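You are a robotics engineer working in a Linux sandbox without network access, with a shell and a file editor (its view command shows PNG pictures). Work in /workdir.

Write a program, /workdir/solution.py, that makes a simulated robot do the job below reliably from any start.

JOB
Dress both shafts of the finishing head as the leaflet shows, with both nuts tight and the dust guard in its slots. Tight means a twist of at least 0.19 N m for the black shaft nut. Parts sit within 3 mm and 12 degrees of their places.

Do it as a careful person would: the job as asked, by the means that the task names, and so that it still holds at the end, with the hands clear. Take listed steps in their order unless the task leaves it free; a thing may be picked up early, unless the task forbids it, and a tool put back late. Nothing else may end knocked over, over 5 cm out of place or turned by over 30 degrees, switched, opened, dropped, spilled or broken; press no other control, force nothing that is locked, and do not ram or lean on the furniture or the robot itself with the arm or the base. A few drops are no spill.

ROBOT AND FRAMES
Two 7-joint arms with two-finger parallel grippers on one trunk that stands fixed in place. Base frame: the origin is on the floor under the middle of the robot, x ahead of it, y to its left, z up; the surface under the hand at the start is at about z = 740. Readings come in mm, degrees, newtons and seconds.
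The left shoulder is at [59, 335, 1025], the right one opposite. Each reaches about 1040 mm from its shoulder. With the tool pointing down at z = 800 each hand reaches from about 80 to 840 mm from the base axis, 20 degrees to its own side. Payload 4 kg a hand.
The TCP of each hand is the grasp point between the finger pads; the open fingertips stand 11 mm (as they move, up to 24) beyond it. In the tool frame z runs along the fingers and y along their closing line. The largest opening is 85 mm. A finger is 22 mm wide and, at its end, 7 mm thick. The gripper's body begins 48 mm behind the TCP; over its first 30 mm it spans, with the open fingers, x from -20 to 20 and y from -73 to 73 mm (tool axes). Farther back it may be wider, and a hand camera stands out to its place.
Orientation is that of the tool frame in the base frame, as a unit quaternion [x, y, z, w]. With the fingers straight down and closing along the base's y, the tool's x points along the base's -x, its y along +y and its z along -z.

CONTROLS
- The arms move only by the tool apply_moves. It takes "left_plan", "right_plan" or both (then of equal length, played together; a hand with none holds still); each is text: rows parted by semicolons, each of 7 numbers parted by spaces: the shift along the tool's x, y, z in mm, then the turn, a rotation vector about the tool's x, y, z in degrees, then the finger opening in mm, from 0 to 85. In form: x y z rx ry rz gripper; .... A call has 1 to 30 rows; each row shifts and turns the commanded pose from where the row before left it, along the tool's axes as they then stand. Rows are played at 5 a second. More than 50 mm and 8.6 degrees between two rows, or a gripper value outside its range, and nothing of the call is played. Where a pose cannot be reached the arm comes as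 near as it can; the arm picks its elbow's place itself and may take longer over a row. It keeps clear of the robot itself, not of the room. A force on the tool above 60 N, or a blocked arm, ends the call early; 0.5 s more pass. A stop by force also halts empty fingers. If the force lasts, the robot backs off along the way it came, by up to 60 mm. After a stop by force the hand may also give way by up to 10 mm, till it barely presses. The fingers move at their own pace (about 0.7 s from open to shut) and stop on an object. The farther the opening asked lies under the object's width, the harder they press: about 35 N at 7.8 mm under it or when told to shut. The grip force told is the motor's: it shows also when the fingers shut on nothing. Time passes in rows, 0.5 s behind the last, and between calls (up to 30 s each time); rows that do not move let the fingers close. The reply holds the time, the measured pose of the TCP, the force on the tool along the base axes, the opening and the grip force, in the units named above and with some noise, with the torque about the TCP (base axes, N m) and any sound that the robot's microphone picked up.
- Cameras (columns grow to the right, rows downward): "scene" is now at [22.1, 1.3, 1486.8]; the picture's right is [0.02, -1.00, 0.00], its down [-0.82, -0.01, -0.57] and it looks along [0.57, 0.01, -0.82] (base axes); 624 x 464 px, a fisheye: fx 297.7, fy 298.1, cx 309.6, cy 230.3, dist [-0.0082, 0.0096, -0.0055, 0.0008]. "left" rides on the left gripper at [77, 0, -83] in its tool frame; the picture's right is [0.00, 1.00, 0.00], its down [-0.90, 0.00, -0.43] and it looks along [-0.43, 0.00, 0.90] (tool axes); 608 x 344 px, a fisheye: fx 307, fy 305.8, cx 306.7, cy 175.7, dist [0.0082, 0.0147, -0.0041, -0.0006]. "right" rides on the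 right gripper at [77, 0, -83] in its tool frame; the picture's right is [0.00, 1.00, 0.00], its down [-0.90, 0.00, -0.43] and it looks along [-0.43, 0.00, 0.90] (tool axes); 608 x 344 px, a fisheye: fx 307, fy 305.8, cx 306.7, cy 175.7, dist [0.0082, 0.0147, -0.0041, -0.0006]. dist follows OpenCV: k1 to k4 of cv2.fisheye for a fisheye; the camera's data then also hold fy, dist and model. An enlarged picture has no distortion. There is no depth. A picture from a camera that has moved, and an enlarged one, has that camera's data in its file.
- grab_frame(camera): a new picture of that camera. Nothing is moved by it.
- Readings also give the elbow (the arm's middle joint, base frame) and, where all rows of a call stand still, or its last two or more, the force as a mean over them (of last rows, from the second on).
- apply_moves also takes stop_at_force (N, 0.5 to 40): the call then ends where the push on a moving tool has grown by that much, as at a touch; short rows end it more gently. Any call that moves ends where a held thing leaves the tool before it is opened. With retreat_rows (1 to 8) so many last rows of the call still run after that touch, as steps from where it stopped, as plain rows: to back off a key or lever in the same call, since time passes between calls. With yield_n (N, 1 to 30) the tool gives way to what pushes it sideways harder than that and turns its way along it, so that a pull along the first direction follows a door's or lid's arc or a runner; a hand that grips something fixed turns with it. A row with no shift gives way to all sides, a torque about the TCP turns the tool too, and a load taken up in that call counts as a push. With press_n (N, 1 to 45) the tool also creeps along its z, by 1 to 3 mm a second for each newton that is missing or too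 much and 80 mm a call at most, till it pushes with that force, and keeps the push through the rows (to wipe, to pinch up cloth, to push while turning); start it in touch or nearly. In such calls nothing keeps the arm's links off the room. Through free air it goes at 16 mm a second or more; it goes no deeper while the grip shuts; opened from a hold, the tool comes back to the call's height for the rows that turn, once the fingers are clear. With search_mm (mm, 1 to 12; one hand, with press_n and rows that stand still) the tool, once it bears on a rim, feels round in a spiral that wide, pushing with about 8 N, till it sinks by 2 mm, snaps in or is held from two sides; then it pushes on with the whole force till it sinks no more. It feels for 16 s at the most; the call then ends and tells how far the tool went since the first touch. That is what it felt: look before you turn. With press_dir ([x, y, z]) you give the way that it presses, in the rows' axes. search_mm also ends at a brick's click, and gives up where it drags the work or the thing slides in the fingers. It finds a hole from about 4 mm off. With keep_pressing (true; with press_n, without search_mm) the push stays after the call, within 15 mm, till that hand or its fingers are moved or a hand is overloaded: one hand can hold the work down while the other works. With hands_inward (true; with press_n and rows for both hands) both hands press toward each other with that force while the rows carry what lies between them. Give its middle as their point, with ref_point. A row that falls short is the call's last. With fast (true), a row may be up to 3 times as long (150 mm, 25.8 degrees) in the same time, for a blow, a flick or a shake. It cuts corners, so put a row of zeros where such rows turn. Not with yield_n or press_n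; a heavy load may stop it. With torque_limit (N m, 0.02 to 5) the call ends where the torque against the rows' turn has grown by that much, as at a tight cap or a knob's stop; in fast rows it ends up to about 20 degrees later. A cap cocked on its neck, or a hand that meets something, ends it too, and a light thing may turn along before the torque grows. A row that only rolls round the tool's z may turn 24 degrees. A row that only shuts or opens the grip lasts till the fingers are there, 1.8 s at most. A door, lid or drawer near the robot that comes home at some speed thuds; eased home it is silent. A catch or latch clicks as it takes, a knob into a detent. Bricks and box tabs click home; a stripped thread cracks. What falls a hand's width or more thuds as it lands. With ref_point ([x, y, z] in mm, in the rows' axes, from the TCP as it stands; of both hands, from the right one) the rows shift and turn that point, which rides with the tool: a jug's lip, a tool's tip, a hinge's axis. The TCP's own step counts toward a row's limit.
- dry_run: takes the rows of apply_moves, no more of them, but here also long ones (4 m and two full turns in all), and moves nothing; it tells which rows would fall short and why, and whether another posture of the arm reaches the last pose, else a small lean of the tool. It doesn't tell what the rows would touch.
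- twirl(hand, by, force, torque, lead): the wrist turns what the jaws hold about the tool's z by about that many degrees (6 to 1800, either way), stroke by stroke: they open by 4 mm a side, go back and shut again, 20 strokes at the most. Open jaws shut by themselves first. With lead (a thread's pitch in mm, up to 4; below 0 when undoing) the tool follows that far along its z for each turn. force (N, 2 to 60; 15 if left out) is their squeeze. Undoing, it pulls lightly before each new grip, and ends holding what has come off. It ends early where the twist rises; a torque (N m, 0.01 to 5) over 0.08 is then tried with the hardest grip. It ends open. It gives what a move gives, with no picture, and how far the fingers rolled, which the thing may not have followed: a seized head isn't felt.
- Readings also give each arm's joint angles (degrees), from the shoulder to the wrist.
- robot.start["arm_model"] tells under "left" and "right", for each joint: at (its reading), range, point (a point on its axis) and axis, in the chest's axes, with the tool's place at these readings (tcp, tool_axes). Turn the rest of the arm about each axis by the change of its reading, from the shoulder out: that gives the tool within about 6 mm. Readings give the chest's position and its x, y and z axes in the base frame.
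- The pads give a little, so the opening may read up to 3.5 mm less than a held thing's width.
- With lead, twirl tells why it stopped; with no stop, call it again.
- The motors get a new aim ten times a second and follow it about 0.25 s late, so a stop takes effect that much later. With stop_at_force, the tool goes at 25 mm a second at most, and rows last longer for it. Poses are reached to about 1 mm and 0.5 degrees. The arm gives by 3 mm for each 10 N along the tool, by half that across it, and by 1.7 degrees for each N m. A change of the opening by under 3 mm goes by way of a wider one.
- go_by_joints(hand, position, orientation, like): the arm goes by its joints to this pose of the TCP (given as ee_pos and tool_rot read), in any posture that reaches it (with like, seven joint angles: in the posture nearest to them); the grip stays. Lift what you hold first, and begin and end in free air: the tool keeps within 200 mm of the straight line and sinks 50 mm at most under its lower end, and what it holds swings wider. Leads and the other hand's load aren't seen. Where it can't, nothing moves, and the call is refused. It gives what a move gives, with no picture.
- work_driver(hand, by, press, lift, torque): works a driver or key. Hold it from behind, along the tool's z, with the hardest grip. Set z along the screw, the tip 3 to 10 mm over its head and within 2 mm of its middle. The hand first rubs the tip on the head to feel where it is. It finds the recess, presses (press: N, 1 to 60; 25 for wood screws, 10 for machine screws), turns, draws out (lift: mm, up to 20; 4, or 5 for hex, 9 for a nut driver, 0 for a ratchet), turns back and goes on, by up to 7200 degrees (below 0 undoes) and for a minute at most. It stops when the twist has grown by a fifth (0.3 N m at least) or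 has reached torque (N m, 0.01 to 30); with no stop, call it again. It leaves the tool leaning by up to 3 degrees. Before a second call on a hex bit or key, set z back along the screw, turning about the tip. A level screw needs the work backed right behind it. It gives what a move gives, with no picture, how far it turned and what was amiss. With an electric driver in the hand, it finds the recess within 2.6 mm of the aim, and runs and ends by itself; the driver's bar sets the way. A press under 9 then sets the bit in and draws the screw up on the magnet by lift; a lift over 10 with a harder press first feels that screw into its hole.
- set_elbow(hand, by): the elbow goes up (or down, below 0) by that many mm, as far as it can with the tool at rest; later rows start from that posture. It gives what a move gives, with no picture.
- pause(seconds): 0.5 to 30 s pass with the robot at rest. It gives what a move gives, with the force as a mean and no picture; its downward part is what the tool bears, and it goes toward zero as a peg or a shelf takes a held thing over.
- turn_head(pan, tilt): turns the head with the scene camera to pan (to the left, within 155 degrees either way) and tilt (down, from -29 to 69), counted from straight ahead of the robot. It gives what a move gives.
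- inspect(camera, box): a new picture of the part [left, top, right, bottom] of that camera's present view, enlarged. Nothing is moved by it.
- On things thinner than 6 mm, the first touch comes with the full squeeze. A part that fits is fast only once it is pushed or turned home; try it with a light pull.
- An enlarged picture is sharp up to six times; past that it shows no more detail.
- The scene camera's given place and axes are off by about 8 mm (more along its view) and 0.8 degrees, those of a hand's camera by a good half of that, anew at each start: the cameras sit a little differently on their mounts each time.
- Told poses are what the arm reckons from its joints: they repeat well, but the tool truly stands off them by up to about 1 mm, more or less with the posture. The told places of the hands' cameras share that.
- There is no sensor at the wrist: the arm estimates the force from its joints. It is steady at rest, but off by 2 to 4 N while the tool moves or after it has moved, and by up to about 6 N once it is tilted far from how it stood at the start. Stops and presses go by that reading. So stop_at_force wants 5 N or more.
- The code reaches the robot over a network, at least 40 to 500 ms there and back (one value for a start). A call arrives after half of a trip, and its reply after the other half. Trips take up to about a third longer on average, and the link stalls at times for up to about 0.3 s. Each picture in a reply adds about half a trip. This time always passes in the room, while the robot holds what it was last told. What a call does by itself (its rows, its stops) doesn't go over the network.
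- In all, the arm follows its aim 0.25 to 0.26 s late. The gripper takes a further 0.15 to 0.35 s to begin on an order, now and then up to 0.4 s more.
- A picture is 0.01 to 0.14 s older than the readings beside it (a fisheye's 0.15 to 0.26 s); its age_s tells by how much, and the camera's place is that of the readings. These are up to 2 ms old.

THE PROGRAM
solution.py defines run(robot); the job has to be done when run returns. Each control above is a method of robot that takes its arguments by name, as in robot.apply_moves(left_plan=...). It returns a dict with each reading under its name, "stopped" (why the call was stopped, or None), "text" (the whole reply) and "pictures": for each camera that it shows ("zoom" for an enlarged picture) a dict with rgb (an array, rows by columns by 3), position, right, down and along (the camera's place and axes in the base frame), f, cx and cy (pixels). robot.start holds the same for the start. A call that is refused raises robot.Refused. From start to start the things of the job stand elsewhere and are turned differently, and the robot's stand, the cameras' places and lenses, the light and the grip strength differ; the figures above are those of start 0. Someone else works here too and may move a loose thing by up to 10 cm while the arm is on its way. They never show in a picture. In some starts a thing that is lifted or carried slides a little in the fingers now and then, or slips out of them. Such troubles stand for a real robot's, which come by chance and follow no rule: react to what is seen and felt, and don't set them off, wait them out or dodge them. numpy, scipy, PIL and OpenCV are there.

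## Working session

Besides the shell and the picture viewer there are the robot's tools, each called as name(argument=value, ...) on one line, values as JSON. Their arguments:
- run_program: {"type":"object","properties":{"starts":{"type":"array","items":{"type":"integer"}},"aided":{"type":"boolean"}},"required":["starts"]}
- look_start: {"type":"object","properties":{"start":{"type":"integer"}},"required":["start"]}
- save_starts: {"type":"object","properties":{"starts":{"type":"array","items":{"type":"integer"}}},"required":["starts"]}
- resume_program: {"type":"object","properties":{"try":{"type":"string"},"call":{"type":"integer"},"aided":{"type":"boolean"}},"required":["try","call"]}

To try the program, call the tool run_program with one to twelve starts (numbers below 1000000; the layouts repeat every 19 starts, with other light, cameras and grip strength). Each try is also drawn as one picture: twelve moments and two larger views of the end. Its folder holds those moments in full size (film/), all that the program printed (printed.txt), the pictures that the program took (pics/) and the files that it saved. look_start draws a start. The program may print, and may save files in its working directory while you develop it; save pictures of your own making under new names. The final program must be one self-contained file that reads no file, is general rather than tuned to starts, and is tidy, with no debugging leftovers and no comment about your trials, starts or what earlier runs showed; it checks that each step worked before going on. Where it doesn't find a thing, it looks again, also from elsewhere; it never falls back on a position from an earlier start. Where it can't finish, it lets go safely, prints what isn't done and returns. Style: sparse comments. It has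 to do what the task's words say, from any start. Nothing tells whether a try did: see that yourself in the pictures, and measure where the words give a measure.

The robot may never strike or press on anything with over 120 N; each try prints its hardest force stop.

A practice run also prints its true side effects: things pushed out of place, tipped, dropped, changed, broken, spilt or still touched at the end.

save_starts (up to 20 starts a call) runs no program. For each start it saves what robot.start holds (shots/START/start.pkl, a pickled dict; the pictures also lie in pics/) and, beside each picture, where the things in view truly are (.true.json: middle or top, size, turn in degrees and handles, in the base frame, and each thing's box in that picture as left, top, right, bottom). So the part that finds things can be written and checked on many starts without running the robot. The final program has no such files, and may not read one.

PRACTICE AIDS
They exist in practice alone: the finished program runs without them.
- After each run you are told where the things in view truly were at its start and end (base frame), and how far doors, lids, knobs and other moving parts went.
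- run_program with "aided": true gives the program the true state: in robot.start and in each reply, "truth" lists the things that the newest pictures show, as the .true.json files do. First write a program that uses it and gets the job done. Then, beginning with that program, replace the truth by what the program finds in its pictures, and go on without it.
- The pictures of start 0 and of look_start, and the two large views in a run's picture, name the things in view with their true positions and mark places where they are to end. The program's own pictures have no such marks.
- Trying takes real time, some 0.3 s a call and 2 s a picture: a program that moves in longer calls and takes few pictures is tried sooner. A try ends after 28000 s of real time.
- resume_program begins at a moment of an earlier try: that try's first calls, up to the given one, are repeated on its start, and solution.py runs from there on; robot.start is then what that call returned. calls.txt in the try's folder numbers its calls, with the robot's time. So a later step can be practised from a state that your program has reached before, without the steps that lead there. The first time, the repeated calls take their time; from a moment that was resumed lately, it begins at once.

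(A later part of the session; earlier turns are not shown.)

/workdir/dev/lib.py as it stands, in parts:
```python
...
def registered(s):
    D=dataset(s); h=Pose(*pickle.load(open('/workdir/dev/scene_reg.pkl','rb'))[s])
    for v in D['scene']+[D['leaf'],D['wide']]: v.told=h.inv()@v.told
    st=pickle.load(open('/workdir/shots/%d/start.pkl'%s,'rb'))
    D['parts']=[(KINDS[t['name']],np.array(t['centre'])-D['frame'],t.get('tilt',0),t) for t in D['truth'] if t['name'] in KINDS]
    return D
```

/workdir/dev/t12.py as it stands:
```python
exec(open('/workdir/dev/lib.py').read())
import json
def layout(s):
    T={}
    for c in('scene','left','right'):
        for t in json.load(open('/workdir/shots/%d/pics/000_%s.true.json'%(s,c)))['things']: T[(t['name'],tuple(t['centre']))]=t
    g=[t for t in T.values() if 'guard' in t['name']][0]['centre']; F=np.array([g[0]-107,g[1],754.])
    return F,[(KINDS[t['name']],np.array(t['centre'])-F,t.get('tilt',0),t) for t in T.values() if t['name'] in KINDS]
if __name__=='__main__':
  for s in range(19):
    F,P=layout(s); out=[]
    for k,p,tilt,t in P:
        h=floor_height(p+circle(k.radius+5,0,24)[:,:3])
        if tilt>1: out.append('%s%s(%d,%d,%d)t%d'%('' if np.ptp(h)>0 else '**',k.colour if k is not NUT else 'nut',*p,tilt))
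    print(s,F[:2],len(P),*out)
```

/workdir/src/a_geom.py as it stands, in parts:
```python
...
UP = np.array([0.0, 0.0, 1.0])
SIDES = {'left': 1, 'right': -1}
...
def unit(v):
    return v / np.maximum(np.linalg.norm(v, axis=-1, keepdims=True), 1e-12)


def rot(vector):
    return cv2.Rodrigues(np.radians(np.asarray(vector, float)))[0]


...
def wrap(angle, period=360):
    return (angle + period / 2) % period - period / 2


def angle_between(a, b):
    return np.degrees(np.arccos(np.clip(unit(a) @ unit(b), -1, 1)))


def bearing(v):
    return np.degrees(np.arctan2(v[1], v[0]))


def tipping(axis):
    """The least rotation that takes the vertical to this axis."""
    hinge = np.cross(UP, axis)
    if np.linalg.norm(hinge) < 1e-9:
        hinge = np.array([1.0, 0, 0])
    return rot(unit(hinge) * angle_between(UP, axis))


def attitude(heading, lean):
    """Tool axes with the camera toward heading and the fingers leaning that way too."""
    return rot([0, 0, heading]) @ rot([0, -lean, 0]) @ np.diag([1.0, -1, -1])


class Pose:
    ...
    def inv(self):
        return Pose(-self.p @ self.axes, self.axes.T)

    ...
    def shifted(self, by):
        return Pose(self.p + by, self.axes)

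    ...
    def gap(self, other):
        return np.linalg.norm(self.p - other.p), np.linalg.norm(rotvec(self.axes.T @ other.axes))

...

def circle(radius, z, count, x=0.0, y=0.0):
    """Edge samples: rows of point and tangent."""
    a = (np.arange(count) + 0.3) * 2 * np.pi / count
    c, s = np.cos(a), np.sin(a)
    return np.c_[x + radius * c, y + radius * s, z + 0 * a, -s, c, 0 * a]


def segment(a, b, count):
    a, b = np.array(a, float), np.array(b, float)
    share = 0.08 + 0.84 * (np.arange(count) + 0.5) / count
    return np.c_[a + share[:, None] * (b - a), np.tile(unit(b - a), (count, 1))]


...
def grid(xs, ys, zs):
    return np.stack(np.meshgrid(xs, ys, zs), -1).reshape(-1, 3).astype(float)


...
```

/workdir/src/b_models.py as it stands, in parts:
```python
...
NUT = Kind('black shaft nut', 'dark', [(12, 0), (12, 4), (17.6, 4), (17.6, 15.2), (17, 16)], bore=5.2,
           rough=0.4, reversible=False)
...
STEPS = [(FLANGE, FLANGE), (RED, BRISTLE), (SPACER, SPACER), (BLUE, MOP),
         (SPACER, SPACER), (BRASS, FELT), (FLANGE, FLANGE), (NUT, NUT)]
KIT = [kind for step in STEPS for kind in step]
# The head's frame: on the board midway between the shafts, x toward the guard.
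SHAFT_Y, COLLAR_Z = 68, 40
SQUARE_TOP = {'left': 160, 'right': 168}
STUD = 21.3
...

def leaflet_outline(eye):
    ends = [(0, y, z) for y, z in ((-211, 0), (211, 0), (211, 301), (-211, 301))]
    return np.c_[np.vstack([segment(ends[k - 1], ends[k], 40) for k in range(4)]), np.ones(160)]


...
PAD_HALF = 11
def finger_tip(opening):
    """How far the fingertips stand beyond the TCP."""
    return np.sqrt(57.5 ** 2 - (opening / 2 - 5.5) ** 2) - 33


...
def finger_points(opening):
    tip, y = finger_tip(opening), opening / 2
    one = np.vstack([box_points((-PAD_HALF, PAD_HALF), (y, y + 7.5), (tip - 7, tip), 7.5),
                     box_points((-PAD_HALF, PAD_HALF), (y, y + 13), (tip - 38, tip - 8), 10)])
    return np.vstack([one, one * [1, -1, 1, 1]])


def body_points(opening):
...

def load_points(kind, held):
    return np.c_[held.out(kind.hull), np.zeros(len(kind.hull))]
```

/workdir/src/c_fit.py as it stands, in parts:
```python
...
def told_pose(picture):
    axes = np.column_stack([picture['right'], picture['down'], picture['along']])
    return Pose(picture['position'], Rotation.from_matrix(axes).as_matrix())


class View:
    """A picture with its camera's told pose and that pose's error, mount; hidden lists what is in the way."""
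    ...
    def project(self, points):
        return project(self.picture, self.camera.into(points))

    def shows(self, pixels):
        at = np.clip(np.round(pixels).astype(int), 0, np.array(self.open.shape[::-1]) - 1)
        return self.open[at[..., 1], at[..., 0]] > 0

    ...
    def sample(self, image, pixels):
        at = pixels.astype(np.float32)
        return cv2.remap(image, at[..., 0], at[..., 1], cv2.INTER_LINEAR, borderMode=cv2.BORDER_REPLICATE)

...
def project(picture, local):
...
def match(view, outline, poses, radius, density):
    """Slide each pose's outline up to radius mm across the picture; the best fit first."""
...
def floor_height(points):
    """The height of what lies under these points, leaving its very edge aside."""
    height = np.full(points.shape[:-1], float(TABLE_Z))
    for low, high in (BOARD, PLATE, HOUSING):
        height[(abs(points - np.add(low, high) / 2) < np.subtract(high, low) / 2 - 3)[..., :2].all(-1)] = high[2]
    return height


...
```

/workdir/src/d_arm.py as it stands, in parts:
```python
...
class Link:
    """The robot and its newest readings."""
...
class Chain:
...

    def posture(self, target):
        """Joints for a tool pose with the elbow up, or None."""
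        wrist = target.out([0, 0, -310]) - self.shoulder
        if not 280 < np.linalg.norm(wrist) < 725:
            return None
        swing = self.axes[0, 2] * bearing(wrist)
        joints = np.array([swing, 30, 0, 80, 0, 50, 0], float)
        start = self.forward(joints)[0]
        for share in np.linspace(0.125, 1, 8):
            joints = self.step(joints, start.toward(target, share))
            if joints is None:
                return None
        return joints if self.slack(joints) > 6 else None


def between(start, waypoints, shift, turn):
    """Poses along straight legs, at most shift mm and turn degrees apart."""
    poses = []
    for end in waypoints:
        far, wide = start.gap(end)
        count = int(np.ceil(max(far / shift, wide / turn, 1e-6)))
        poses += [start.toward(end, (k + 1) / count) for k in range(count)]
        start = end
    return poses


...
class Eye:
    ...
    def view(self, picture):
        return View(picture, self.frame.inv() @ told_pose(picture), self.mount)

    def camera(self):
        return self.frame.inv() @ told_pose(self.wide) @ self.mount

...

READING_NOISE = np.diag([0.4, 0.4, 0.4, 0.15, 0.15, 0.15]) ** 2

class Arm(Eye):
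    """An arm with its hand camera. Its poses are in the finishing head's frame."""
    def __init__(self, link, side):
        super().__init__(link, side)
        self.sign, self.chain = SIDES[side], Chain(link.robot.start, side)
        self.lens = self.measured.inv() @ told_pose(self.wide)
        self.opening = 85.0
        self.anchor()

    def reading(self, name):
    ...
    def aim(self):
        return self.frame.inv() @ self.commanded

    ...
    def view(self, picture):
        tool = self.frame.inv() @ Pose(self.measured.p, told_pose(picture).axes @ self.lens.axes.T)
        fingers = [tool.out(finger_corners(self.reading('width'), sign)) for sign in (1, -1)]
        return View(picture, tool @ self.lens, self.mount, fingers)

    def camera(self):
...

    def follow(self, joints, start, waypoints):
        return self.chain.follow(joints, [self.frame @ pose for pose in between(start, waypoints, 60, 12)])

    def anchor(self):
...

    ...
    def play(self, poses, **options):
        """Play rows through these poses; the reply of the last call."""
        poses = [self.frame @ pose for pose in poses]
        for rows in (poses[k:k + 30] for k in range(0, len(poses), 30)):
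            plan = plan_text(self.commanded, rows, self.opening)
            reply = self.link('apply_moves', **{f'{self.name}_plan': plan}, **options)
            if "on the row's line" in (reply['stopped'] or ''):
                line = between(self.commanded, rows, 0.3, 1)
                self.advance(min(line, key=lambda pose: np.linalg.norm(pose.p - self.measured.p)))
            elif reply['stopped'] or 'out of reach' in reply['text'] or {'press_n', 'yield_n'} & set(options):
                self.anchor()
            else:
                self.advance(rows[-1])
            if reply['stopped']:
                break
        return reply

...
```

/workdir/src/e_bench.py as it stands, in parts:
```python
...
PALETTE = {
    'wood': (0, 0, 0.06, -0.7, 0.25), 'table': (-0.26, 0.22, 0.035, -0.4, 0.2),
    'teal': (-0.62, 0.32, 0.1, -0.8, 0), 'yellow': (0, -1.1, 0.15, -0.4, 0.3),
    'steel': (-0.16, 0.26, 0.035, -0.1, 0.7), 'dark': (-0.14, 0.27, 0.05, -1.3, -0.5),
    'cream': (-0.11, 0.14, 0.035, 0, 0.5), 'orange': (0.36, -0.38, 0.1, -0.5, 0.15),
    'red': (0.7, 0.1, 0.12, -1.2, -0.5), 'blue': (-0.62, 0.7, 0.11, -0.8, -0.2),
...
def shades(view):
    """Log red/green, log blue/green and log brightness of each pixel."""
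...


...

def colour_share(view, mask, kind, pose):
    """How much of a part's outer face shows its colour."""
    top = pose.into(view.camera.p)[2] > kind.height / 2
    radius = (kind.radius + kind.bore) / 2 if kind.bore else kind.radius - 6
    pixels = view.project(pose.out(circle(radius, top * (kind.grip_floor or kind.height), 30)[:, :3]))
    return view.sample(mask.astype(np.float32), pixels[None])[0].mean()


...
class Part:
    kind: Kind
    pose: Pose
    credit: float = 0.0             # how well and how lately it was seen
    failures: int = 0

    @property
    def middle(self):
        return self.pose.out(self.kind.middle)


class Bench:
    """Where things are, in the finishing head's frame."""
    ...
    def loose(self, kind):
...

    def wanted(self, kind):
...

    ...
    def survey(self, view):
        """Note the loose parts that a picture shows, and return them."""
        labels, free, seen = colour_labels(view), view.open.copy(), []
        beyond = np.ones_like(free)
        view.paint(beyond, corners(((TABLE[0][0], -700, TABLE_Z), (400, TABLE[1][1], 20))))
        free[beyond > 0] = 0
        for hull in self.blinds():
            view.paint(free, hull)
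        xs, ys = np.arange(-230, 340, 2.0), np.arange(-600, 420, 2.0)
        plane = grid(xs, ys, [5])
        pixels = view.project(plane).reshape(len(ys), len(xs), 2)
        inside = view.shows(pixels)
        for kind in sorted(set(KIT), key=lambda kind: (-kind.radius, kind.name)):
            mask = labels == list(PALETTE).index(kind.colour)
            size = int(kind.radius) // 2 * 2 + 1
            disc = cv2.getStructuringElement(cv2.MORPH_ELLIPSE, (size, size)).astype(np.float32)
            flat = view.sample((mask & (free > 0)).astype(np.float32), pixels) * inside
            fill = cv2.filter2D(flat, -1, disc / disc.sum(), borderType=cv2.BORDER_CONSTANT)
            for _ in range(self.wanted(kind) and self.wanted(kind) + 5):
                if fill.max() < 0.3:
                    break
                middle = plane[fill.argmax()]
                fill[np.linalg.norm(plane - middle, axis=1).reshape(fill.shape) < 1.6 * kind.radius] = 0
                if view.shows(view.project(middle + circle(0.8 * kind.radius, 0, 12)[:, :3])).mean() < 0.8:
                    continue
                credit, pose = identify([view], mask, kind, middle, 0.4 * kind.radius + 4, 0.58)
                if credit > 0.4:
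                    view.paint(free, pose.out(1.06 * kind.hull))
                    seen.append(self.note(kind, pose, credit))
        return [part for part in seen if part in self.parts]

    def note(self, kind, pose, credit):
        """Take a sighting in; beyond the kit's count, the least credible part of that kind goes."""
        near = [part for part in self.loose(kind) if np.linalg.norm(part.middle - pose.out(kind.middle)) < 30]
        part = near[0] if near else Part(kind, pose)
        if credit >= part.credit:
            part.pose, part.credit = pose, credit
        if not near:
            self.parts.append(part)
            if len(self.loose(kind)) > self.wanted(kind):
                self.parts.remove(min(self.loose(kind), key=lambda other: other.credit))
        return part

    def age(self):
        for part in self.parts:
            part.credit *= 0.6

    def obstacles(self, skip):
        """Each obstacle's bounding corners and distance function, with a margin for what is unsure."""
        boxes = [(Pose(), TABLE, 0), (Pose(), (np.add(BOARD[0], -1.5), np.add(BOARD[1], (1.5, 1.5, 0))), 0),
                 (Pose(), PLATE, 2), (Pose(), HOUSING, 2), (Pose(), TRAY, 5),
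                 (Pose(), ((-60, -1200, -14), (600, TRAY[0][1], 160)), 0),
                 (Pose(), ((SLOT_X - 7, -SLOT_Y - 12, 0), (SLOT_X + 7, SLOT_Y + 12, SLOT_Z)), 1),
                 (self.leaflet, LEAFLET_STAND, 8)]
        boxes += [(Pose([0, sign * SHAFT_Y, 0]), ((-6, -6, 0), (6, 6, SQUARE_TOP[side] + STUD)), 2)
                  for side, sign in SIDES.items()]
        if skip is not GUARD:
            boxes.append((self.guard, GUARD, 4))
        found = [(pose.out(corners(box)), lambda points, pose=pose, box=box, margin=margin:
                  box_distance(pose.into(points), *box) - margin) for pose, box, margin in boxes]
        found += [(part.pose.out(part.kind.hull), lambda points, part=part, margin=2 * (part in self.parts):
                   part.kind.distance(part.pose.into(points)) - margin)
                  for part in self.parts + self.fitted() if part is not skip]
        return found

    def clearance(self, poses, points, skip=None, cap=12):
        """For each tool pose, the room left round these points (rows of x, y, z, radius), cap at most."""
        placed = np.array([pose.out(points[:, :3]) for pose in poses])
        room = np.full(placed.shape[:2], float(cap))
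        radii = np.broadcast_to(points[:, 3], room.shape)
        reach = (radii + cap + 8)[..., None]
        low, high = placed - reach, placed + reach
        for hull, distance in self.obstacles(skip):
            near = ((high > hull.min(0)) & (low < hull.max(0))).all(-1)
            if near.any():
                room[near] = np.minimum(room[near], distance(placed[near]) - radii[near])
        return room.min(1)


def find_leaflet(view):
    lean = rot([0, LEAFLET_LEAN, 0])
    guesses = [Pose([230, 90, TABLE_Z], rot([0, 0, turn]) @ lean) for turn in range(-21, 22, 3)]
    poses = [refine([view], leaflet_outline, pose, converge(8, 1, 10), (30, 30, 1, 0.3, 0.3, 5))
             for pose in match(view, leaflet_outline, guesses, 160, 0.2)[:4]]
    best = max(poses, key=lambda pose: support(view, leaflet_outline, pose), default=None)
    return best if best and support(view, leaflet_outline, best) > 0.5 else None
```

View /tmp/a.png

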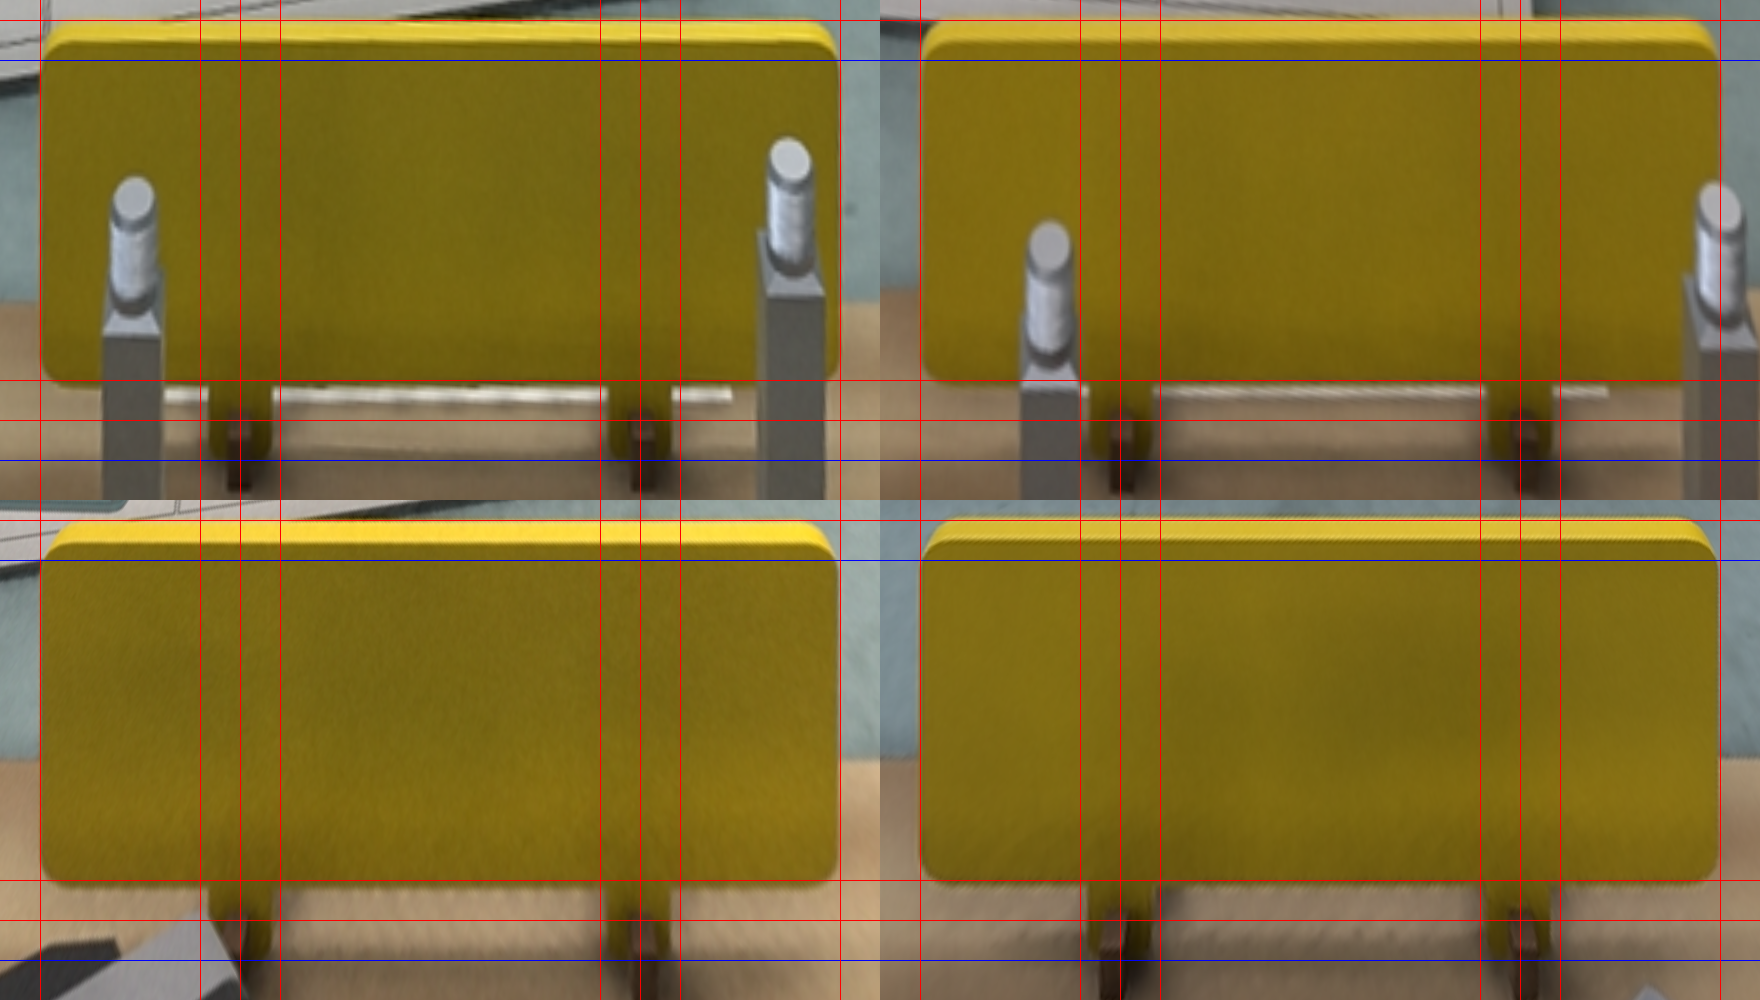

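```bash
cd /workdir; python3 - <<'E'
p='src/e_bench.py'; s=open(p).read()
s=s.replace('''    credit: float = 0.0             # how well and how lately it was seen
    failures: int = 0
''','''    credit: float = 0.0             # how well it was last seen
    failed: list = field(default_factory=list)      # grips that came to nothing
''')
s=s.replace('''def colour_share(view, mask, kind, pose):''','''def colour_mask(labels, kind):
    return labels == list(PALETTE).index(kind.colour)


def colour_share(view, mask, kind, pose):''')
s=s.replace("mask = labels == list(PALETTE).index(kind.colour)\n","mask = colour_mask(labels, kind)\n")
s=s.replace('''        xs, ys = np.arange(-230, 340, 2.0)''','''        for part in self.parts:
            pixels = view.project(part.pose.out(part.kind.hull))
            if view.shows(pixels).all() and view.sample(free, pixels[None]).all():
                part.credit *= 0.3
        xs, ys = np.arange(-230, 340, 2.0)''')
s=s.replace('''        return [part for part in seen if part in self.parts]
''','''        for kind in set(KIT):
            for surplus in sorted(self.loose(kind), key=lambda part: -part.credit)[self.wanted(kind):]:
                self.parts.remove(surplus)
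        return [part for part in seen if part in self.parts]
''')
a=s.index("    def note("); b=s.index("    def obstacles(")
s=s[:a]+'''    def note(self, kind, pose, credit):
        near = [part for part in self.loose(kind) if np.linalg.norm(part.middle - pose.out(kind.middle)) < 28]
        part = near[0] if near else Part(kind, pose)
        if credit >= part.credit:
            part.pose, part.credit = pose, credit
        if not near:
            self.parts.append(part)
        return part

'''+s[b:]
a=s.index("    def clearance("); b=s.index("def find_leaflet")
s=s[:a]+'''    def clearance(self, poses, points, skip=None, cap=12):
        """For each tool pose, the room left round these points (rows of x, y, z, radius), cap at most."""
        placed = np.array([pose.out(points[:, :3]) for pose in poses])
        room = np.full(placed.shape[:2], float(cap))
        radii = np.broadcast_to(points[:, 3], room.shape)
        reach = (radii + cap + 8)[..., None]
        low, high = placed - reach, placed + reach
        lowest, highest = low.min((0, 1)), high.max((0, 1))
        for hull, distance in self.obstacles(skip):
            if (highest > hull.min(0)).all() and (lowest < hull.max(0)).all():
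                near = ((high > hull.min(0)) & (low < hull.max(0))).all(-1)
                room[near] = np.minimum(room[near], distance(placed[near]) - radii[near])
        return room.min(1)


def find_head(view):
    """The middle of the largest teal patch at bench height, in the base frame."""
    xs, ys = np.arange(250, 950, 4.0), np.arange(-600, 600, 4.0)
    plane = grid(xs, ys, [BENCH_Z + 20])
    red, blue, _ = np.moveaxis(view.sample(shades(view), view.project(plane).reshape(len(ys), len(xs), 2)), -1, 0)
    teal = (red < -0.28) & (abs(blue - 0.08) < 0.17)
    fill = cv2.blur(teal.astype(np.float32), (29, 61)) - cv2.blur(teal.astype(np.float32), (59, 91))
    return plane[fill.argmax()] - [8, 0, 20] if fill.max() > 0.25 else None


'''+s[b:]
open(p,'w').write(s)

p='src/b_models.py'; s=open(p).read()
s=s.replace("SHAFT_Y, COLLAR_Z = 68, 40\n","BENCH_Z = 754\nSHAFT_Y, COLLAR_Z = 68, 40\n")
s=s.replace("def leaflet_outline(eye):",'''def guard_outline(eye):
    """The guard stands on its two tabs, across x."""
    near = 2.5 * np.sign(eye[0])
    edges = [segment((x, -92, 104.5), (x, 92, 104.5), 30) for x in (-2.5, 2.5)]
    edges += [segment((near, a, 19), (near, b, 19), 8) for a, b in ((-92, -60), (-40, 40), (60, 92))]
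    for sign in (1, -1):
        faces = (near, -near) if sign * eye[1] > 100 else (near,)
        edges += [segment((x, sign * 100, 27), (x, sign * 100, 96), 20) for x in faces]
        edges += [segment((near, sign * y, 3), (near, sign * y, 18), 4) for y in (42, 58)]
    edges = np.vstack(edges)
    return np.c_[edges, np.full(len(edges), 0.2)]


def leaflet_outline(eye):''')
a=s.index("def load_points")
s=s[:a]+'''def hand_points(opening):
    """The hand as rows of point and radius, with a margin round its body."""
    return np.vstack([finger_points(opening), body_points(opening) + [0, 0, 0, 4]])
'''
open(p,'w').write(s)

p='src/a_geom.py'; s=open(p).read()
s=s.replace("def circle(radius",'''def spin(angle):
    return Pose(axes=rot([0, 0, angle]))


def circle(radius''')
open(p,'w').write(s)

p='src/d_arm.py'; s=open(p).read()
a=s.index("    def posture("); b=s.index("def between(")
s=s[:a].rstrip()+"\n\n\n"+s[b:]
s=s.replace("""        self.opening = 85.0
        self.anchor()
""","""        self.opening, self.parked = 85.0, False
        self.load = None
        self.anchor()
""")
s=s.replace('''    def follow(self, joints, start, waypoints):
''','''    def strain(self, pose):
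        """How awkward a tool pose is for this arm; infinite where it is out of reach."""
        wrist = pose.out(WRIST) - self.shoulder
        span, out = np.linalg.norm(wrist), np.hypot(*wrist[:2])
        if not 275 < span < 725 or out < 150 or pose.z[2] > 0.05:
            return np.inf
        twist = wrap(bearing(pose.axes[:, 1]) + 90 - bearing(wrist))
        across = max(0, -self.sign * bearing(wrist) - 35)
        return max(0, span - 660) / 40 + max(0, 340 - out) / 70 + (twist / 100) ** 2 + across / 25

    def shape(self):
        """The hand and its load as rows of point and radius."""
        return np.vstack([hand_points(self.opening), *([self.load.points()] if self.load else [])])

    def follow(self, joints, start, waypoints):
''')
s=s.replace("READING_NOISE = np","WRIST = np.array([0, 0, -310])\nREADING_NOISE = np")
s=s.replace('''        poses = [self.frame @ pose for pose in poses]
        for rows''','''        poses, self.parked = [self.frame @ pose for pose in poses], False
        for rows''')
open(p,'w').write(s)
E
cat > src/f_plan.py <<'E'


# ---------------------------------------------------------------- planning

TRAVEL_Z = 260
HOVER = 22
HEADINGS = range(0, 360, 10)
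LEANS = {40: 0, 55: 0.3, 20: 0.8, 70: 0.8, 0: 1.2, 90: 2}       # with what each costs
SPARE = 14                          # how much wider than a part the fingers open
FLIP = rot([180, 0, 0])


@dataclass
class Load:
    kind: Kind
    held: Pose                      # the part in the tool's frame

    def points(self):
        return np.c_[self.held.out(self.kind.hull), np.zeros(len(self.kind.hull))]


@dataclass
class Plan:
    cost: float
    arm: Arm
    part: Part
    load: Load
    approach: list                  # tool poses from well above down to the grip
    goal: Pose                      # where the part is let go
    relay: bool                     # only set down, for a better grip


def grip_pose(kind, lean):
    """The tool in the frame of an upright part; a leaning hand lets the shaft pass beside its palm."""
    axes = attitude(0, lean)
    ahead = -PAD_HALF * max(0, 1 - lean / 30) + 8 * max(0, lean - 60) / 30
    low = max(kind.grip_floor + 1, kind.height - 22)
    return Pose([ahead, 0, low] - axes @ [-PAD_HALF, 0, finger_tip(2 * kind.grip_radius)], axes)


def shaft(side, z):
    return Pose([0, SIDES[side] * SHAFT_Y, z])


def tip(side):
    return SQUARE_TOP[side] + STUD


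def lifted(pose, z):
    return pose.shifted(UP * max(0, z - pose.p[2]))


def cheapest_first(candidates, extra):
    """Yield (cost, item) in order of a first cost plus what extra(item) adds, working out few of those."""
    known = []
    for bound, item in sorted((c for c in candidates if c[0] < np.inf), key=lambda c: c[0]) + [(np.inf, None)]:
        known.sort(key=lambda c: -c[0])
        while known and known[-1][0] <= bound:
            yield known.pop()
        if item is not None and (cost := bound + extra(item)) < np.inf:
            known.append((cost, item))


class Planner:
    def __init__(self, bench):
        self.bench = bench

    def route(self, arm, joints, start, end, shape, skip=None):
        """Waypoints to end that are in reach and clear of everything, with the joints there; or None."""
        def exits(pose):
            high = lifted(pose, TRAVEL_Z)
            inward = unit((arm.shoulder - pose.p) * [1, 1, 0])
            inward *= np.sign(np.linalg.norm(high.out(WRIST) - arm.shoulder) - 500)
            return [[], [pose.shifted(60 * UP)], [high], [pose.shifted(40 * UP), high.shifted(80 * inward + 20 * UP)]]

        def clear(a, b):
            key = tuple(np.r_[a.p, a.z, b.p, b.z].round(2))
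            if key not in checked:
                room = self.bench.clearance([a, *between(a, [b], 20, 6)], shape, skip, 16)
                upright = np.hypot(*(a.p - b.p)[:2]) < 1 and a.gap(b)[1] < 1
                checked[key] = room.min() >= (min(room[0], room[-1], 3) - 0.5 if upright else 14)
            return checked[key]

        checked = {}
        out = bearing(unit((start.p - arm.shoulder) * [1, 1, 0]) + unit((end.p - arm.shoulder) * [1, 1, 0]))
        ready = Pose(arm.shoulder * [1, 1, 0] + spin(out).out([520, 0, TRAVEL_Z + 30]), attitude(out, 30))
        options = [[start, *first, *middle, *last[::-1], end]
                   for first in exits(start) for last in exits(end) for middle in ([], [ready])]
        options.sort(key=lambda ways: sum(a.gap(b)[0] + 2 * a.gap(b)[1] + 40 for a, b in zip(ways, ways[1:])))
        for ways in options:
            if all(arm.strain(way) < np.inf for way in ways[1:-1]) and all(map(clear, ways, ways[1:])):
                there = arm.follow(joints, start, ways[1:])
                if there is not None:
                    return ways[1:], there
        return None

    def sights(self, arm, target, radius, distance, lean, taken=(), skip=None):
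        """Tool poses from which the camera sees target, from another side than the views taken."""
        lens, candidates = arm.lens @ arm.mount, []
        heading = bearing(arm.aim.axes[:, 1]) + 90
        for turn, tilt, farther in grid(range(-180, 180, 20), range(0, 76, 15), [0, 60]):
            axes = attitude(heading + turn, tilt)
            pose = Pose(target - axes @ lens.out([0, 0, distance + farther]), axes)
            if all(angle_between(pose.out(lens.p) - target, view.camera.p - target) > 22 for view in taken):
                cost = arm.strain(pose) + abs(tilt - lean) / 15 + abs(turn) / 180 + farther / 40
                candidates.append((cost, pose))

        def crowding(pose):
            if self.bench.clearance([pose], arm.shape(), cap=16)[0] < 15:
                return np.inf
            shares = np.linspace(0, 1, 12)[:, None]
            ray = np.c_[target + shares * (pose.out(lens.p) - target), radius * (1 - shares)]
            ray = ray[ray[:, 2] - ray[:, 3] > target[2]]
            return max(0, -self.bench.clearance([Pose()], ray, skip, cap=1)[0]) / 3

        return (pose for _, pose in cheapest_first(candidates, crowding))

    def approach(self, pick):
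        """From well above down to a grip, with the part staying midway between the fingers."""
        y = pick.axes[:, 1]
        back = unit(UP - y * y[2])
        return [pick.shifted(30 * back + 35 * UP), pick.shifted(30 * back), pick]

    def picks(self, arm, part, lean):
        """Each grip on a part at this lean: (first cost, (heading, load, approach))."""
        kind, found = part.kind, []
        faces = [part.pose] + [part.pose @ Pose(kind.height * UP, FLIP)] * kind.reversible
        for face in faces:
            for heading in HEADINGS:
                grip = spin(heading) @ grip_pose(kind, lean)
                pick = face @ grip
                if face.z[2] < -0.4 or abs(pick.axes[2, 1]) > 0.6 or pick.axes[2, 0] < -0.6:
                    continue
                approach = self.approach(pick)
                cost = max(arm.strain(pick), arm.strain(approach[0])) + 3 * abs(pick.axes[2, 1])
                cost += sum(2 * max(0, 1 - pick.gap(failed)[1] / 45) for failed in part.failed)
                found.append((cost + LEANS[lean], (heading, Load(kind, grip.inv()), approach)))
        return found

    def crowding(self, part, approach):
        width = 2 * part.kind.grip_radius
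        poses = [approach[-1], *between(approach[-1], approach[-2::-1], 11, 9)]
        room = self.bench.clearance(poses, hand_points(min(85, width + SPARE)), part, 8)
        shut = self.bench.clearance(poses[:1], finger_points(width), part, 8)[0]
        return np.inf if min(room.min(), shut) < 0.2 else (8 - room[1:].min()) / 3

    def depth(self, load, side, turn):
        """How low the hand can take a part on a shaft."""
        levels = np.r_[np.arange(tip(side) + HOVER, self.bench.seat(side) + 4, -9), self.bench.seat(side) + 1.5]
        poses = [shaft(side, z) @ spin(turn) @ load.held.inv() for z in levels]
        room = self.bench.clearance(poses, hand_points(min(85, 2 * load.kind.grip_radius + SPARE)), cap=3)
        return levels[max(0, np.argmax(np.r_[room, 0] < 1) - 1)]

    def on_shaft(self, arm, load, side, turns):
        """Poses to let a part go at on a shaft: (cost, pose), the best first."""
        seat, depths = self.bench.seat(side), {}
        if load.kind is NUT:
            seat = tip(side)

        def drop(turn):
            depths[turn] = seat if load.kind is NUT else self.depth(load, side, turn)
            return (depths[turn] - seat) / 20 if depths[turn] < min(seat + 60, SQUARE_TOP[side] + STUD + 1) else np.inf

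        candidates = [(max(arm.strain(shaft(side, z) @ spin(turn) @ load.held.inv())
                           for z in (seat, tip(side) + HOVER)), turn) for turn in turns]
        return ((cost, shaft(side, depths[turn]) @ spin(turn)) for cost, turn in cheapest_first(candidates, drop))

    def on_board(self, arm, load, side, skip=None):
        """Poses to set a part down at, on a free patch of the board near its shaft."""
        kind = load.kind
        spots = grid(range(-120, 101, 20), range(-300, 301, 20), [0])
        spots = spots[(abs(spots[:, :2] - [-10, 0]) < np.array([135, 345]) - kind.radius).all(1)]
        ring = np.c_[circle(kind.radius - 3, 24, 12)[:, :3], np.zeros(12)]
        ring = np.vstack([ring, ring - [0, 0, 18, 0]])
        room = self.bench.clearance([Pose(spot) for spot in spots], ring[:12], skip, 24)
        room[self.bench.clearance([Pose(spot) for spot in spots], ring[12:], skip, 6) < 5.9] = 0
        costs = (24 - room) / 4 + np.linalg.norm(spots - shaft(side, 0).p, axis=1) / 150
        poses = [(costs[k], Pose(spots[k] + UP) @ spin(turn))
                 for k in np.argsort(costs)[:25] if room[k] > 8 for turn in range(0, 360, 30)]
        candidates = [(cost + arm.strain(pose @ load.held.inv()), pose) for cost, pose in poses]

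        def crowding(pose):
            poses = [pose.shifted(z * UP) @ load.held.inv() for z in (0, 8, 20, 40)]
            room = self.bench.clearance(poses, hand_points(min(85, 2 * kind.grip_radius + SPARE)), skip, 8)
            return np.inf if room.min() < 0.2 else (8 - room[1:].min()) / 3

        return cheapest_first(candidates, crowding)

    def plans(self, arms, parts, side, relay):
        """Ways to take one of these parts to a shaft, or to the board, the best first."""
        goals = {}

        def goal(arm, part, lean, heading, load):
            """The best end for a grip, shared between grips that differ by the part's symmetry."""
            period = 10 if part.kind.bore or relay else 90
            key = arm, lean, heading % period
            if key not in goals:
                plain = Load(part.kind, (spin(heading % period) @ grip_pose(part.kind, lean)).inv())
                ends = (self.on_board(arm, plain, side, part) if relay else
                        self.on_shaft(arm, plain, side, range(0, 360, period)))
                cost, pose = next(ends, (np.inf, Pose()))
                goals[key] = cost, pose @ plain.held.inv()
            return goals[key][0], goals[key][1] @ load.held

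        def extra(item):
            arm, part, lean, heading, load, approach = item
            cost = goal(arm, part, lean, heading, load)[0]
            return cost + self.crowding(part, approach) if cost < np.inf else cost

        leans = [0] if parts[0].kind is NUT and not relay else LEANS
        candidates = [(cost + len(part.failed) + (part.credit < 0.3), (arm, part, lean, *pick))
                      for arm in arms for part in parts for lean in leans for cost, pick in self.picks(arm, part, lean)]
        for cost, (arm, part, lean, heading, load, approach) in cheapest_first(candidates, extra):
            yield Plan(cost, arm, part, load, approach, goal(arm, part, lean, heading, load)[1], relay)

    def workable(self, plan, side):
        """Whether the arm gets through a whole plan from where it is."""
        arm, above = plan.arm, plan.approach[0]
        hand = hand_points(min(85, 2 * plan.part.kind.grip_radius + SPARE))
        there = self.route(arm, arm.joints, arm.aim, above, hand)
        if there is None or arm.follow(there[1], above, plan.approach[1:]) is None:
            return False
        end = plan.goal @ plan.load.held.inv()
        hover = end.shifted(UP * (50 if plan.relay else tip(side) + HOVER - plan.goal.p[2]))
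        there = self.route(arm, there[1], above, hover, np.vstack([hand, plan.load.points()]), plan.part)
        return there is not None and arm.follow(there[1], hover, [end]) is not None

    def plan(self, arms, parts, side):
        """The best workable plan; by way of the board where no grip serves at both ends."""
        for relay in (False, True):
            for _, plan in zip(range(25), self.plans(arms, parts, side, relay)):
                if self.workable(plan, side):
                    return plan
        return None
E
cat > dev/t16.py <<'E'
__name__='x'; exec(open('/workdir/dev/t12.py').read())
class R: pass
def world(s):
    r=R(); r.start=pickle.load(open('/workdir/shots/%d/start.pkl'%s,'rb')); link=Link(r); F,P=layout(s)
    arms=[Arm(link,x) for x in SIDES]; b=Bench(); b.guard=Pose([107,0,0]); b.leaflet=Pose([190,100,-14],rot([0,30.5,0]))
    for a in arms:
        a.frame=Pose(F); park=Pose([430,a.sign*720,1000],attitude(a.sign*45,30))
        for hd in(90,-90):
            j=a.chain.follow(a.joints,between(a.measured,[Pose([430,a.sign*450,1060],attitude(hd,0)),park],60,12))
            if j is not None and abs(j[6])<100: break
        else: print('no park')
        link.readings[a.name+'_joint angles']=j; a.commanded=park
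    for k,p,tilt,t in P:
        n=np.array([np.sign(p[0])*(abs(p[0]+10)>145),np.sign(p[1])*(abs(p[1])>355),0.]); 
        ax=np.cos(np.radians(tilt))*UP+np.sin(np.radians(tilt))*unit(n) if tilt>1 and n.any() else UP
        pose=Pose(p,tipping(unit(ax))@rot([0,0,t['yaw']]))@Pose(-k.middle)
        pts=pose.out(k.hull); pose=pose.shifted(UP*max(0,-(pts[:,2]-floor_height(pts)).min()))
        b.parts.append(Part(k,pose,1))
    return arms,b
if __name__=='x' and len(sys.argv)>1:
  for s in map(int,sys.argv[1:]):
    arms,b=world(s); pl=Planner(b); out=[]; t0=time.time()
    for step in STEPS:
        for side,k in zip(SIDES,step):
            if not b.loose(k): continue
            p=pl.plan(arms,b.loose(k),side)
            if p is None: out.append('NONE %s %s'%(k.colour,[q.middle.round() for q in b.loose(k)])); q=b.loose(k)[0]
            else:
                q=p.part; lean=angle_between(p.load.held.z,-np.eye(3)[2])
                out.append('%s%s%s:%d/%.1f/%d'%('RELAY ' if p.relay else '',k.colour[:2],p.arm.name[0].upper(),round(lean),p.cost,p.goal.p[2]-b.seat(side)))
            b.parts.remove(q); q.pose=shaft(side,b.seat(side)); b.stacks[side].append(q)
    print(s,'%.0fs'%(time.time()-t0),*out)
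E
(python3 dev/t16.py 0 1 2 3 4 5 6 7 8 9 > /tmp/o1 2>&1 &  python3 dev/t16.py 10 11 12 13 14 15 16 17 18 > /tmp/o2 2>&1; wait); cat /tmp/o1 /tmp/o2
```

```text
0 9s stL:55/0.5/1 stL:55/0.7/1 reL:40/0.3/1 daR:40/1.0/1 orR:40/0.1/1 orR:40/0.1/1 blL:40/1.3/1 NONE cream [array([ 199., -115.,    1.])] orR:40/0.1/1 NONE orange [array([ 154., -318.,    2.])] brL:40/0.1/1 grL:40/0.7/1 stL:40/1.8/1 stR:40/1.9/1 daR:0/2.4/17
1 11s stL:55/0.4/1 stR:55/0.5/1 reL:40/0.1/1 daR:40/0.2/1 orL:40/0.1/1 orR:40/0.2/1 blR:40/2.3/1 crR:40/1.1/1 RELAY orR:0/5.3/-124 NONE orange [array([ 192., -111.,   -8.])] brL:40/0.2/1 grL:40/0.4/1 stL:40/0.1/1 stR:40/0.5/1 daL:0/1.4/17
2 8s stR:55/0.5/1 stR:55/0.6/1 reL:40/0.1/1 daR:40/0.2/1 orR:40/0.1/1 orR:40/0.1/1 blR:40/1.4/1 crR:40/0.6/1 orL:40/0.2/1 orR:0/4.1/1 brL:40/0.3/1 grL:40/0.8/1 stL:40/0.1/1 stR:40/1.1/1 RELAY daL:40/2.9/-163
3 8s stR:55/1.0/1 stL:40/2.1/27 reL:40/0.8/1 daR:40/0.5/1 orR:40/0.5/1 orL:40/0.8/1 blR:40/2.4/1 crL:40/2.6/1 orR:40/0.8/1 orL:40/1.0/1 brR:40/0.7/1 grL:40/0.9/1 stR:40/1.9/1 stR:40/2.2/1 daL:0/1.8/17
4 7s stL:55/0.4/1 stR:55/0.4/1 reL:40/0.1/1 daR:40/0.1/1 orR:40/0.1/1 orR:40/0.1/1 blL:40/1.2/1 crR:40/0.9/1 orR:40/0.1/1 NONE orange [array([164., -93.,  -8.])] brL:40/0.2/1 grR:40/0.4/1 stL:40/0.2/1 stR:40/0.3/1 daL:0/4.4/17
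5 9s stL:55/1.3/1 stL:55/1.4/1 reL:40/0.4/1 daR:40/0.8/1 orL:40/1.0/1 orR:40/1.4/1 blR:40/1.1/1 crL:40/1.5/1 orL:40/1.5/1 orL:40/2.8/1 brL:40/1.5/1 grL:40/1.5/1 stR:40/0.8/1 stL:40/2.5/1 daR:0/2.4/17
6 6s stR:55/0.4/1 stR:55/2.0/1 reL:40/0.4/1 daR:40/0.3/1 orR:40/0.1/1 orR:40/0.6/1 blL:40/0.1/1 crR:40/1.0/1 orR:40/0.6/1 orR:0/1.3/1 brL:40/0.1/1 grR:0/2.2/1 stL:40/1.8/1 stR:0/1.8/1 daR:0/2.6/17
7 4s stL:55/0.5/1 stR:55/0.7/1 reL:40/0.3/1 daR:40/0.2/1 orR:40/0.1/1 orR:40/0.3/1 blR:40/2.3/1 crR:40/1.6/1 orR:40/0.7/1 orL:40/1.3/1 brL:40/0.5/1 grL:40/0.7/1 stR:40/0.4/1 stR:40/2.0/1 daL:0/1.2/17
8 3s stL:55/0.4/1 stR:55/0.5/1 reL:40/0.2/1 daR:40/0.5/1 orR:40/0.1/1 orR:40/0.2/1 blL:40/0.8/1 crL:40/0.8/1 orL:40/0.4/1 brL:40/1.1/1 grL:40/1.6/1 stR:40/0.2/1 stR:40/2.5/1 daL:0/1.2/17 daR:0/2.1/29
9 8s stL:55/0.6/1 stR:55/1.1/1 reL:40/0.3/1 daR:40/0.6/1 orR:40/0.2/1 orL:40/0.5/1 blR:40/2.2/1 crL:40/1.4/1 orL:40/0.3/1 orR:40/0.7/1 brL:40/0.5/1 grL:40/1.3/1 stR:40/1.8/1 stR:0/2.1/1 daL:0/1.3/17
10 5s stL:55/0.4/1 stR:55/0.5/1 reL:40/0.1/1 daR:40/0.3/1 orR:40/0.1/1 orR:40/0.1/1 blR:40/2.5/1 crR:40/0.8/1 orL:40/0.2/1 orR:0/1.4/1 brL:40/0.2/1 grR:40/0.5/1 stL:40/0.1/1 stR:40/1.3/1 daL:0/2.8/17
11 6s stL:55/0.4/1 stR:55/0.6/1 reL:40/0.2/1 daR:40/0.1/1 orR:40/0.1/1 orR:40/0.1/1 blR:40/0.7/1 crR:40/0.4/1 orL:40/0.2/1 NONE orange [array([ 148., -115.,    1.])] brL:40/1.1/1 grR:40/0.6/1 stR:40/0.1/1 stR:40/1.3/1 daR:0/2.2/17
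12 63s stR:55/0.4/1 stL:55/0.5/1 reL:40/0.1/1 daR:40/0.2/1 NONE orange [array([  -5., -179.,    6.]), array([  86., -198.,    6.]), array([ 180., -182.,   -8.])] orR:55/0.9/1 blR:40/1.6/1 crR:40/1.8/1 NONE orange [array([ 180., -182.,   -8.])] brR:40/1.7/1 grR:40/0.4/1 stL:40/0.1/1 stR:20/0.9/1 daR:0/3.5/17 daR:0/1.6/29
13 9s stR:55/0.7/1 stL:55/1.2/1 reR:40/0.6/1 daR:40/0.5/1 orR:40/0.3/1 orR:40/0.8/1 blR:40/1.0/1 crL:55/1.4/1 orR:20/1.0/1 orL:40/2.4/1 brL:40/1.1/1 grL:40/1.0/1 stL:40/0.1/1 stR:40/2.4/1 daL:0/1.4/17
14 13s stL:55/0.4/1 stL:55/0.8/1 reL:40/0.1/1 daR:40/0.2/1 orR:40/0.1/1 orR:40/0.2/1 blR:40/0.4/1 crR:40/0.9/1 orL:40/2.3/1 NONE orange [array([167., -82.,  -8.])] brL:40/1.2/1 grL:40/0.8/1 stL:40/0.1/1 stR:40/1.5/1 daR:0/2.1/17
15 14s stL:55/1.2/1 stR:55/1.9/1 reR:40/0.8/1 daR:40/1.0/1 orR:40/0.7/1 orL:40/0.9/1 blR:40/1.3/1 crL:55/1.4/1 orL:40/1.4/1 orL:40/1.3/1 brR:40/0.9/1 grL:40/1.2/1 stR:40/1.8/1 stL:0/2.6/1 daR:0/2.4/17
16 12s stL:55/1.0/1 stR:40/1.9/27 reL:40/1.1/1 daR:40/0.6/1 orR:40/0.1/1 orL:40/0.9/1 blR:40/1.2/1 crL:40/1.2/1 orR:40/0.7/1 orR:0/2.4/1 brR:40/0.7/1 grL:40/2.2/1 stL:40/1.9/1 stR:40/2.7/1 daL:0/1.2/17
17 6s stL:55/0.4/1 stR:55/0.6/1 reL:40/0.1/1 daR:40/0.1/1 orL:40/0.1/1 orR:40/0.1/1 blL:40/0.3/1 crL:40/0.8/1 orR:40/0.3/1 brL:40/0.1/1 grL:40/0.4/1 stL:40/0.9/1 stR:40/2.0/1 RELAY daR:40/0.7/-163 daR:0/3.8/29
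18 13s stR:55/0.6/1 stR:55/2.6/1 reR:40/0.4/1 daR:40/0.2/1 orR:40/0.1/1 orL:40/0.8/1 blR:40/0.6/1 crR:40/0.9/1 orR:0/1.4/1 NONE orange [array([156., -88.,  -8.])] brL:40/0.5/1 grR:20/0.9/1 stR:40/1.9/1 stL:40/2.4/1 daR:0/1.4/17
```

```bash
cd /workdir; cat > dev/t17.py <<'E'
__name__='x'; exec(open('/workdir/dev/t12.py').read())
L={}
for s in range(19):
    F,P=layout(s)
    if s<11: l=find_leaflet(registered(s)['leaf'])
    else:
        st=pickle.load(open('/workdir/shots/%d/start.pkl'%s,'rb')); p=st['pictures']['scene']
        v=View(p,Pose(F).inv()@told_pose(p),Pose())
        h=match(v,station_outline,[Pose()],40,0.4)[0]; v.told=h.inv()@v.told
        l=find_leaflet(v)
    print(s,None if l is None else (l.p.round(),round(bearing(l.axes[:,1])-90)),end='; ')
    if l: L[s]=(l.p,l.axes)
pickle.dump(L,open('/workdir/dev/leaf.pkl','wb'))
E
python3 dev/t17.py; sed -i "s|b.leaflet=Pose(\[190,100,-14\],rot(\[0,30.5,0\]))|b.leaflet=Pose(*pickle.load(open('/workdir/dev/leaf.pkl','rb')).get(s,([230,150,-14],rot([0,30.5,0]))))|" dev/t16.py
(python3 dev/t16.py 0 1 4 11 > /tmp/o1 2>&1 &  python3 dev/t16.py 12 14 18 > /tmp/o2 2>&1; wait); cat /tmp/o1 /tmp/o2
```

```text
0 (array([169., 171., -11.]), -1); 1 (array([177., 160., -11.]), 2); 2 (array([245.,  43., -11.]), -1); 3 (array([208., 110., -11.]), 8); 4 (array([236.,  82., -11.]), 2); 5 (array([216., 135., -11.]), -3); 6 (array([223., 135., -11.]), -3); 7 (array([236., 146., -12.]), -5); 8 (array([218., 136., -11.]), 11); 9 (array([229.,  90., -11.]), -1); 10 (array([225., 137., -12.]), -15); 11 (array([228., 147., -14.]), -11); 12 (array([196., 162., -14.]), 1); 13 (array([177., 146., -14.]), -3); 14 (array([194., 160., -14.]), 0); 15 (array([231.,  68., -14.]), -5); 16 (array([221., 152., -14.]), -8); 17 (array([232., 157.,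 -14.]), -6); 18 (array([253., 125., -14.]), -9); 0 7s stL:55/0.5/1 stL:55/0.7/1 reL:40/0.3/1 daR:40/1.0/1 orR:40/0.1/1 orR:40/0.1/1 blL:40/1.3/1 crR:40/0.6/1 orR:40/0.1/1 NONE orange [array([ 154., -318.,    2.])] brL:40/0.1/1 grL:40/0.7/1 stL:40/1.8/1 stR:40/1.9/1 daR:0/2.4/17
1 6s stL:55/0.4/1 stR:55/0.5/1 reL:40/0.1/1 daR:40/0.2/1 orL:40/0.1/1 orR:40/0.2/1 blR:40/2.3/1 crR:40/1.1/1 orR:40/0.7/1 orR:0/5.0/1 brL:40/0.2/1 grL:40/0.4/1 stL:40/0.1/1 stR:40/0.5/1 daL:0/1.4/17
4 8s stL:55/0.4/1 stR:55/0.4/1 reL:40/0.1/1 daR:40/0.1/1 orR:40/0.1/1 orR:40/0.1/1 blL:40/1.2/1 crR:40/0.9/1 orR:40/0.1/1 NONE orange [array([164., -93.,  -8.])] brL:40/0.2/1 grR:40/0.4/1 stL:40/0.2/1 stR:40/0.3/1 daL:0/4.4/17
11 7s stL:55/0.4/1 stR:55/0.6/1 reL:40/0.2/1 daR:40/0.1/1 orR:40/0.1/1 orR:40/0.1/1 blR:40/0.7/1 crR:40/0.4/1 orL:40/0.2/1 NONE orange [array([ 148., -115.,    1.])] brL:40/1.1/1 grR:40/0.6/1 stR:40/0.1/1 stR:40/1.3/1 daR:0/2.2/17
12 61s stR:55/0.4/1 stL:55/0.5/1 reL:40/0.1/1 daR:40/0.2/1 NONE orange [array([  -5., -179.,    6.]), array([  86., -198.,    6.]), array([ 180., -182.,   -8.])] orR:55/0.9/1 blR:40/1.6/1 crR:40/1.8/1 NONE orange [array([ 180., -182.,   -8.])] brR:40/1.7/1 grR:40/0.4/1 stL:40/0.1/1 stR:20/0.9/1 daR:0/3.5/17 daR:0/1.6/29
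14 8s stL:55/0.4/1 stL:55/0.8/1 reL:40/0.1/1 daR:40/0.2/1 orR:40/0.1/1 orR:40/0.2/1 blR:40/0.4/1 crR:40/0.9/1 orL:40/2.3/1 NONE orange [array([167., -82.,  -8.])] brL:40/1.2/1 grL:40/0.8/1 stL:40/0.1/1 stR:40/1.5/1 daR:0/2.1/17
18 10s stR:55/0.6/1 stR:55/2.6/1 reR:40/0.4/1 daR:40/0.2/1 orR:40/0.1/1 orL:40/0.8/1 blR:40/0.6/1 crR:40/0.9/1 orR:0/1.4/1 NONE orange [array([156., -88.,  -8.])] brL:40/0.5/1 grR:20/0.9/1 stR:40/1.9/1 stL:40/2.4/1 daR:0/1.4/17
```

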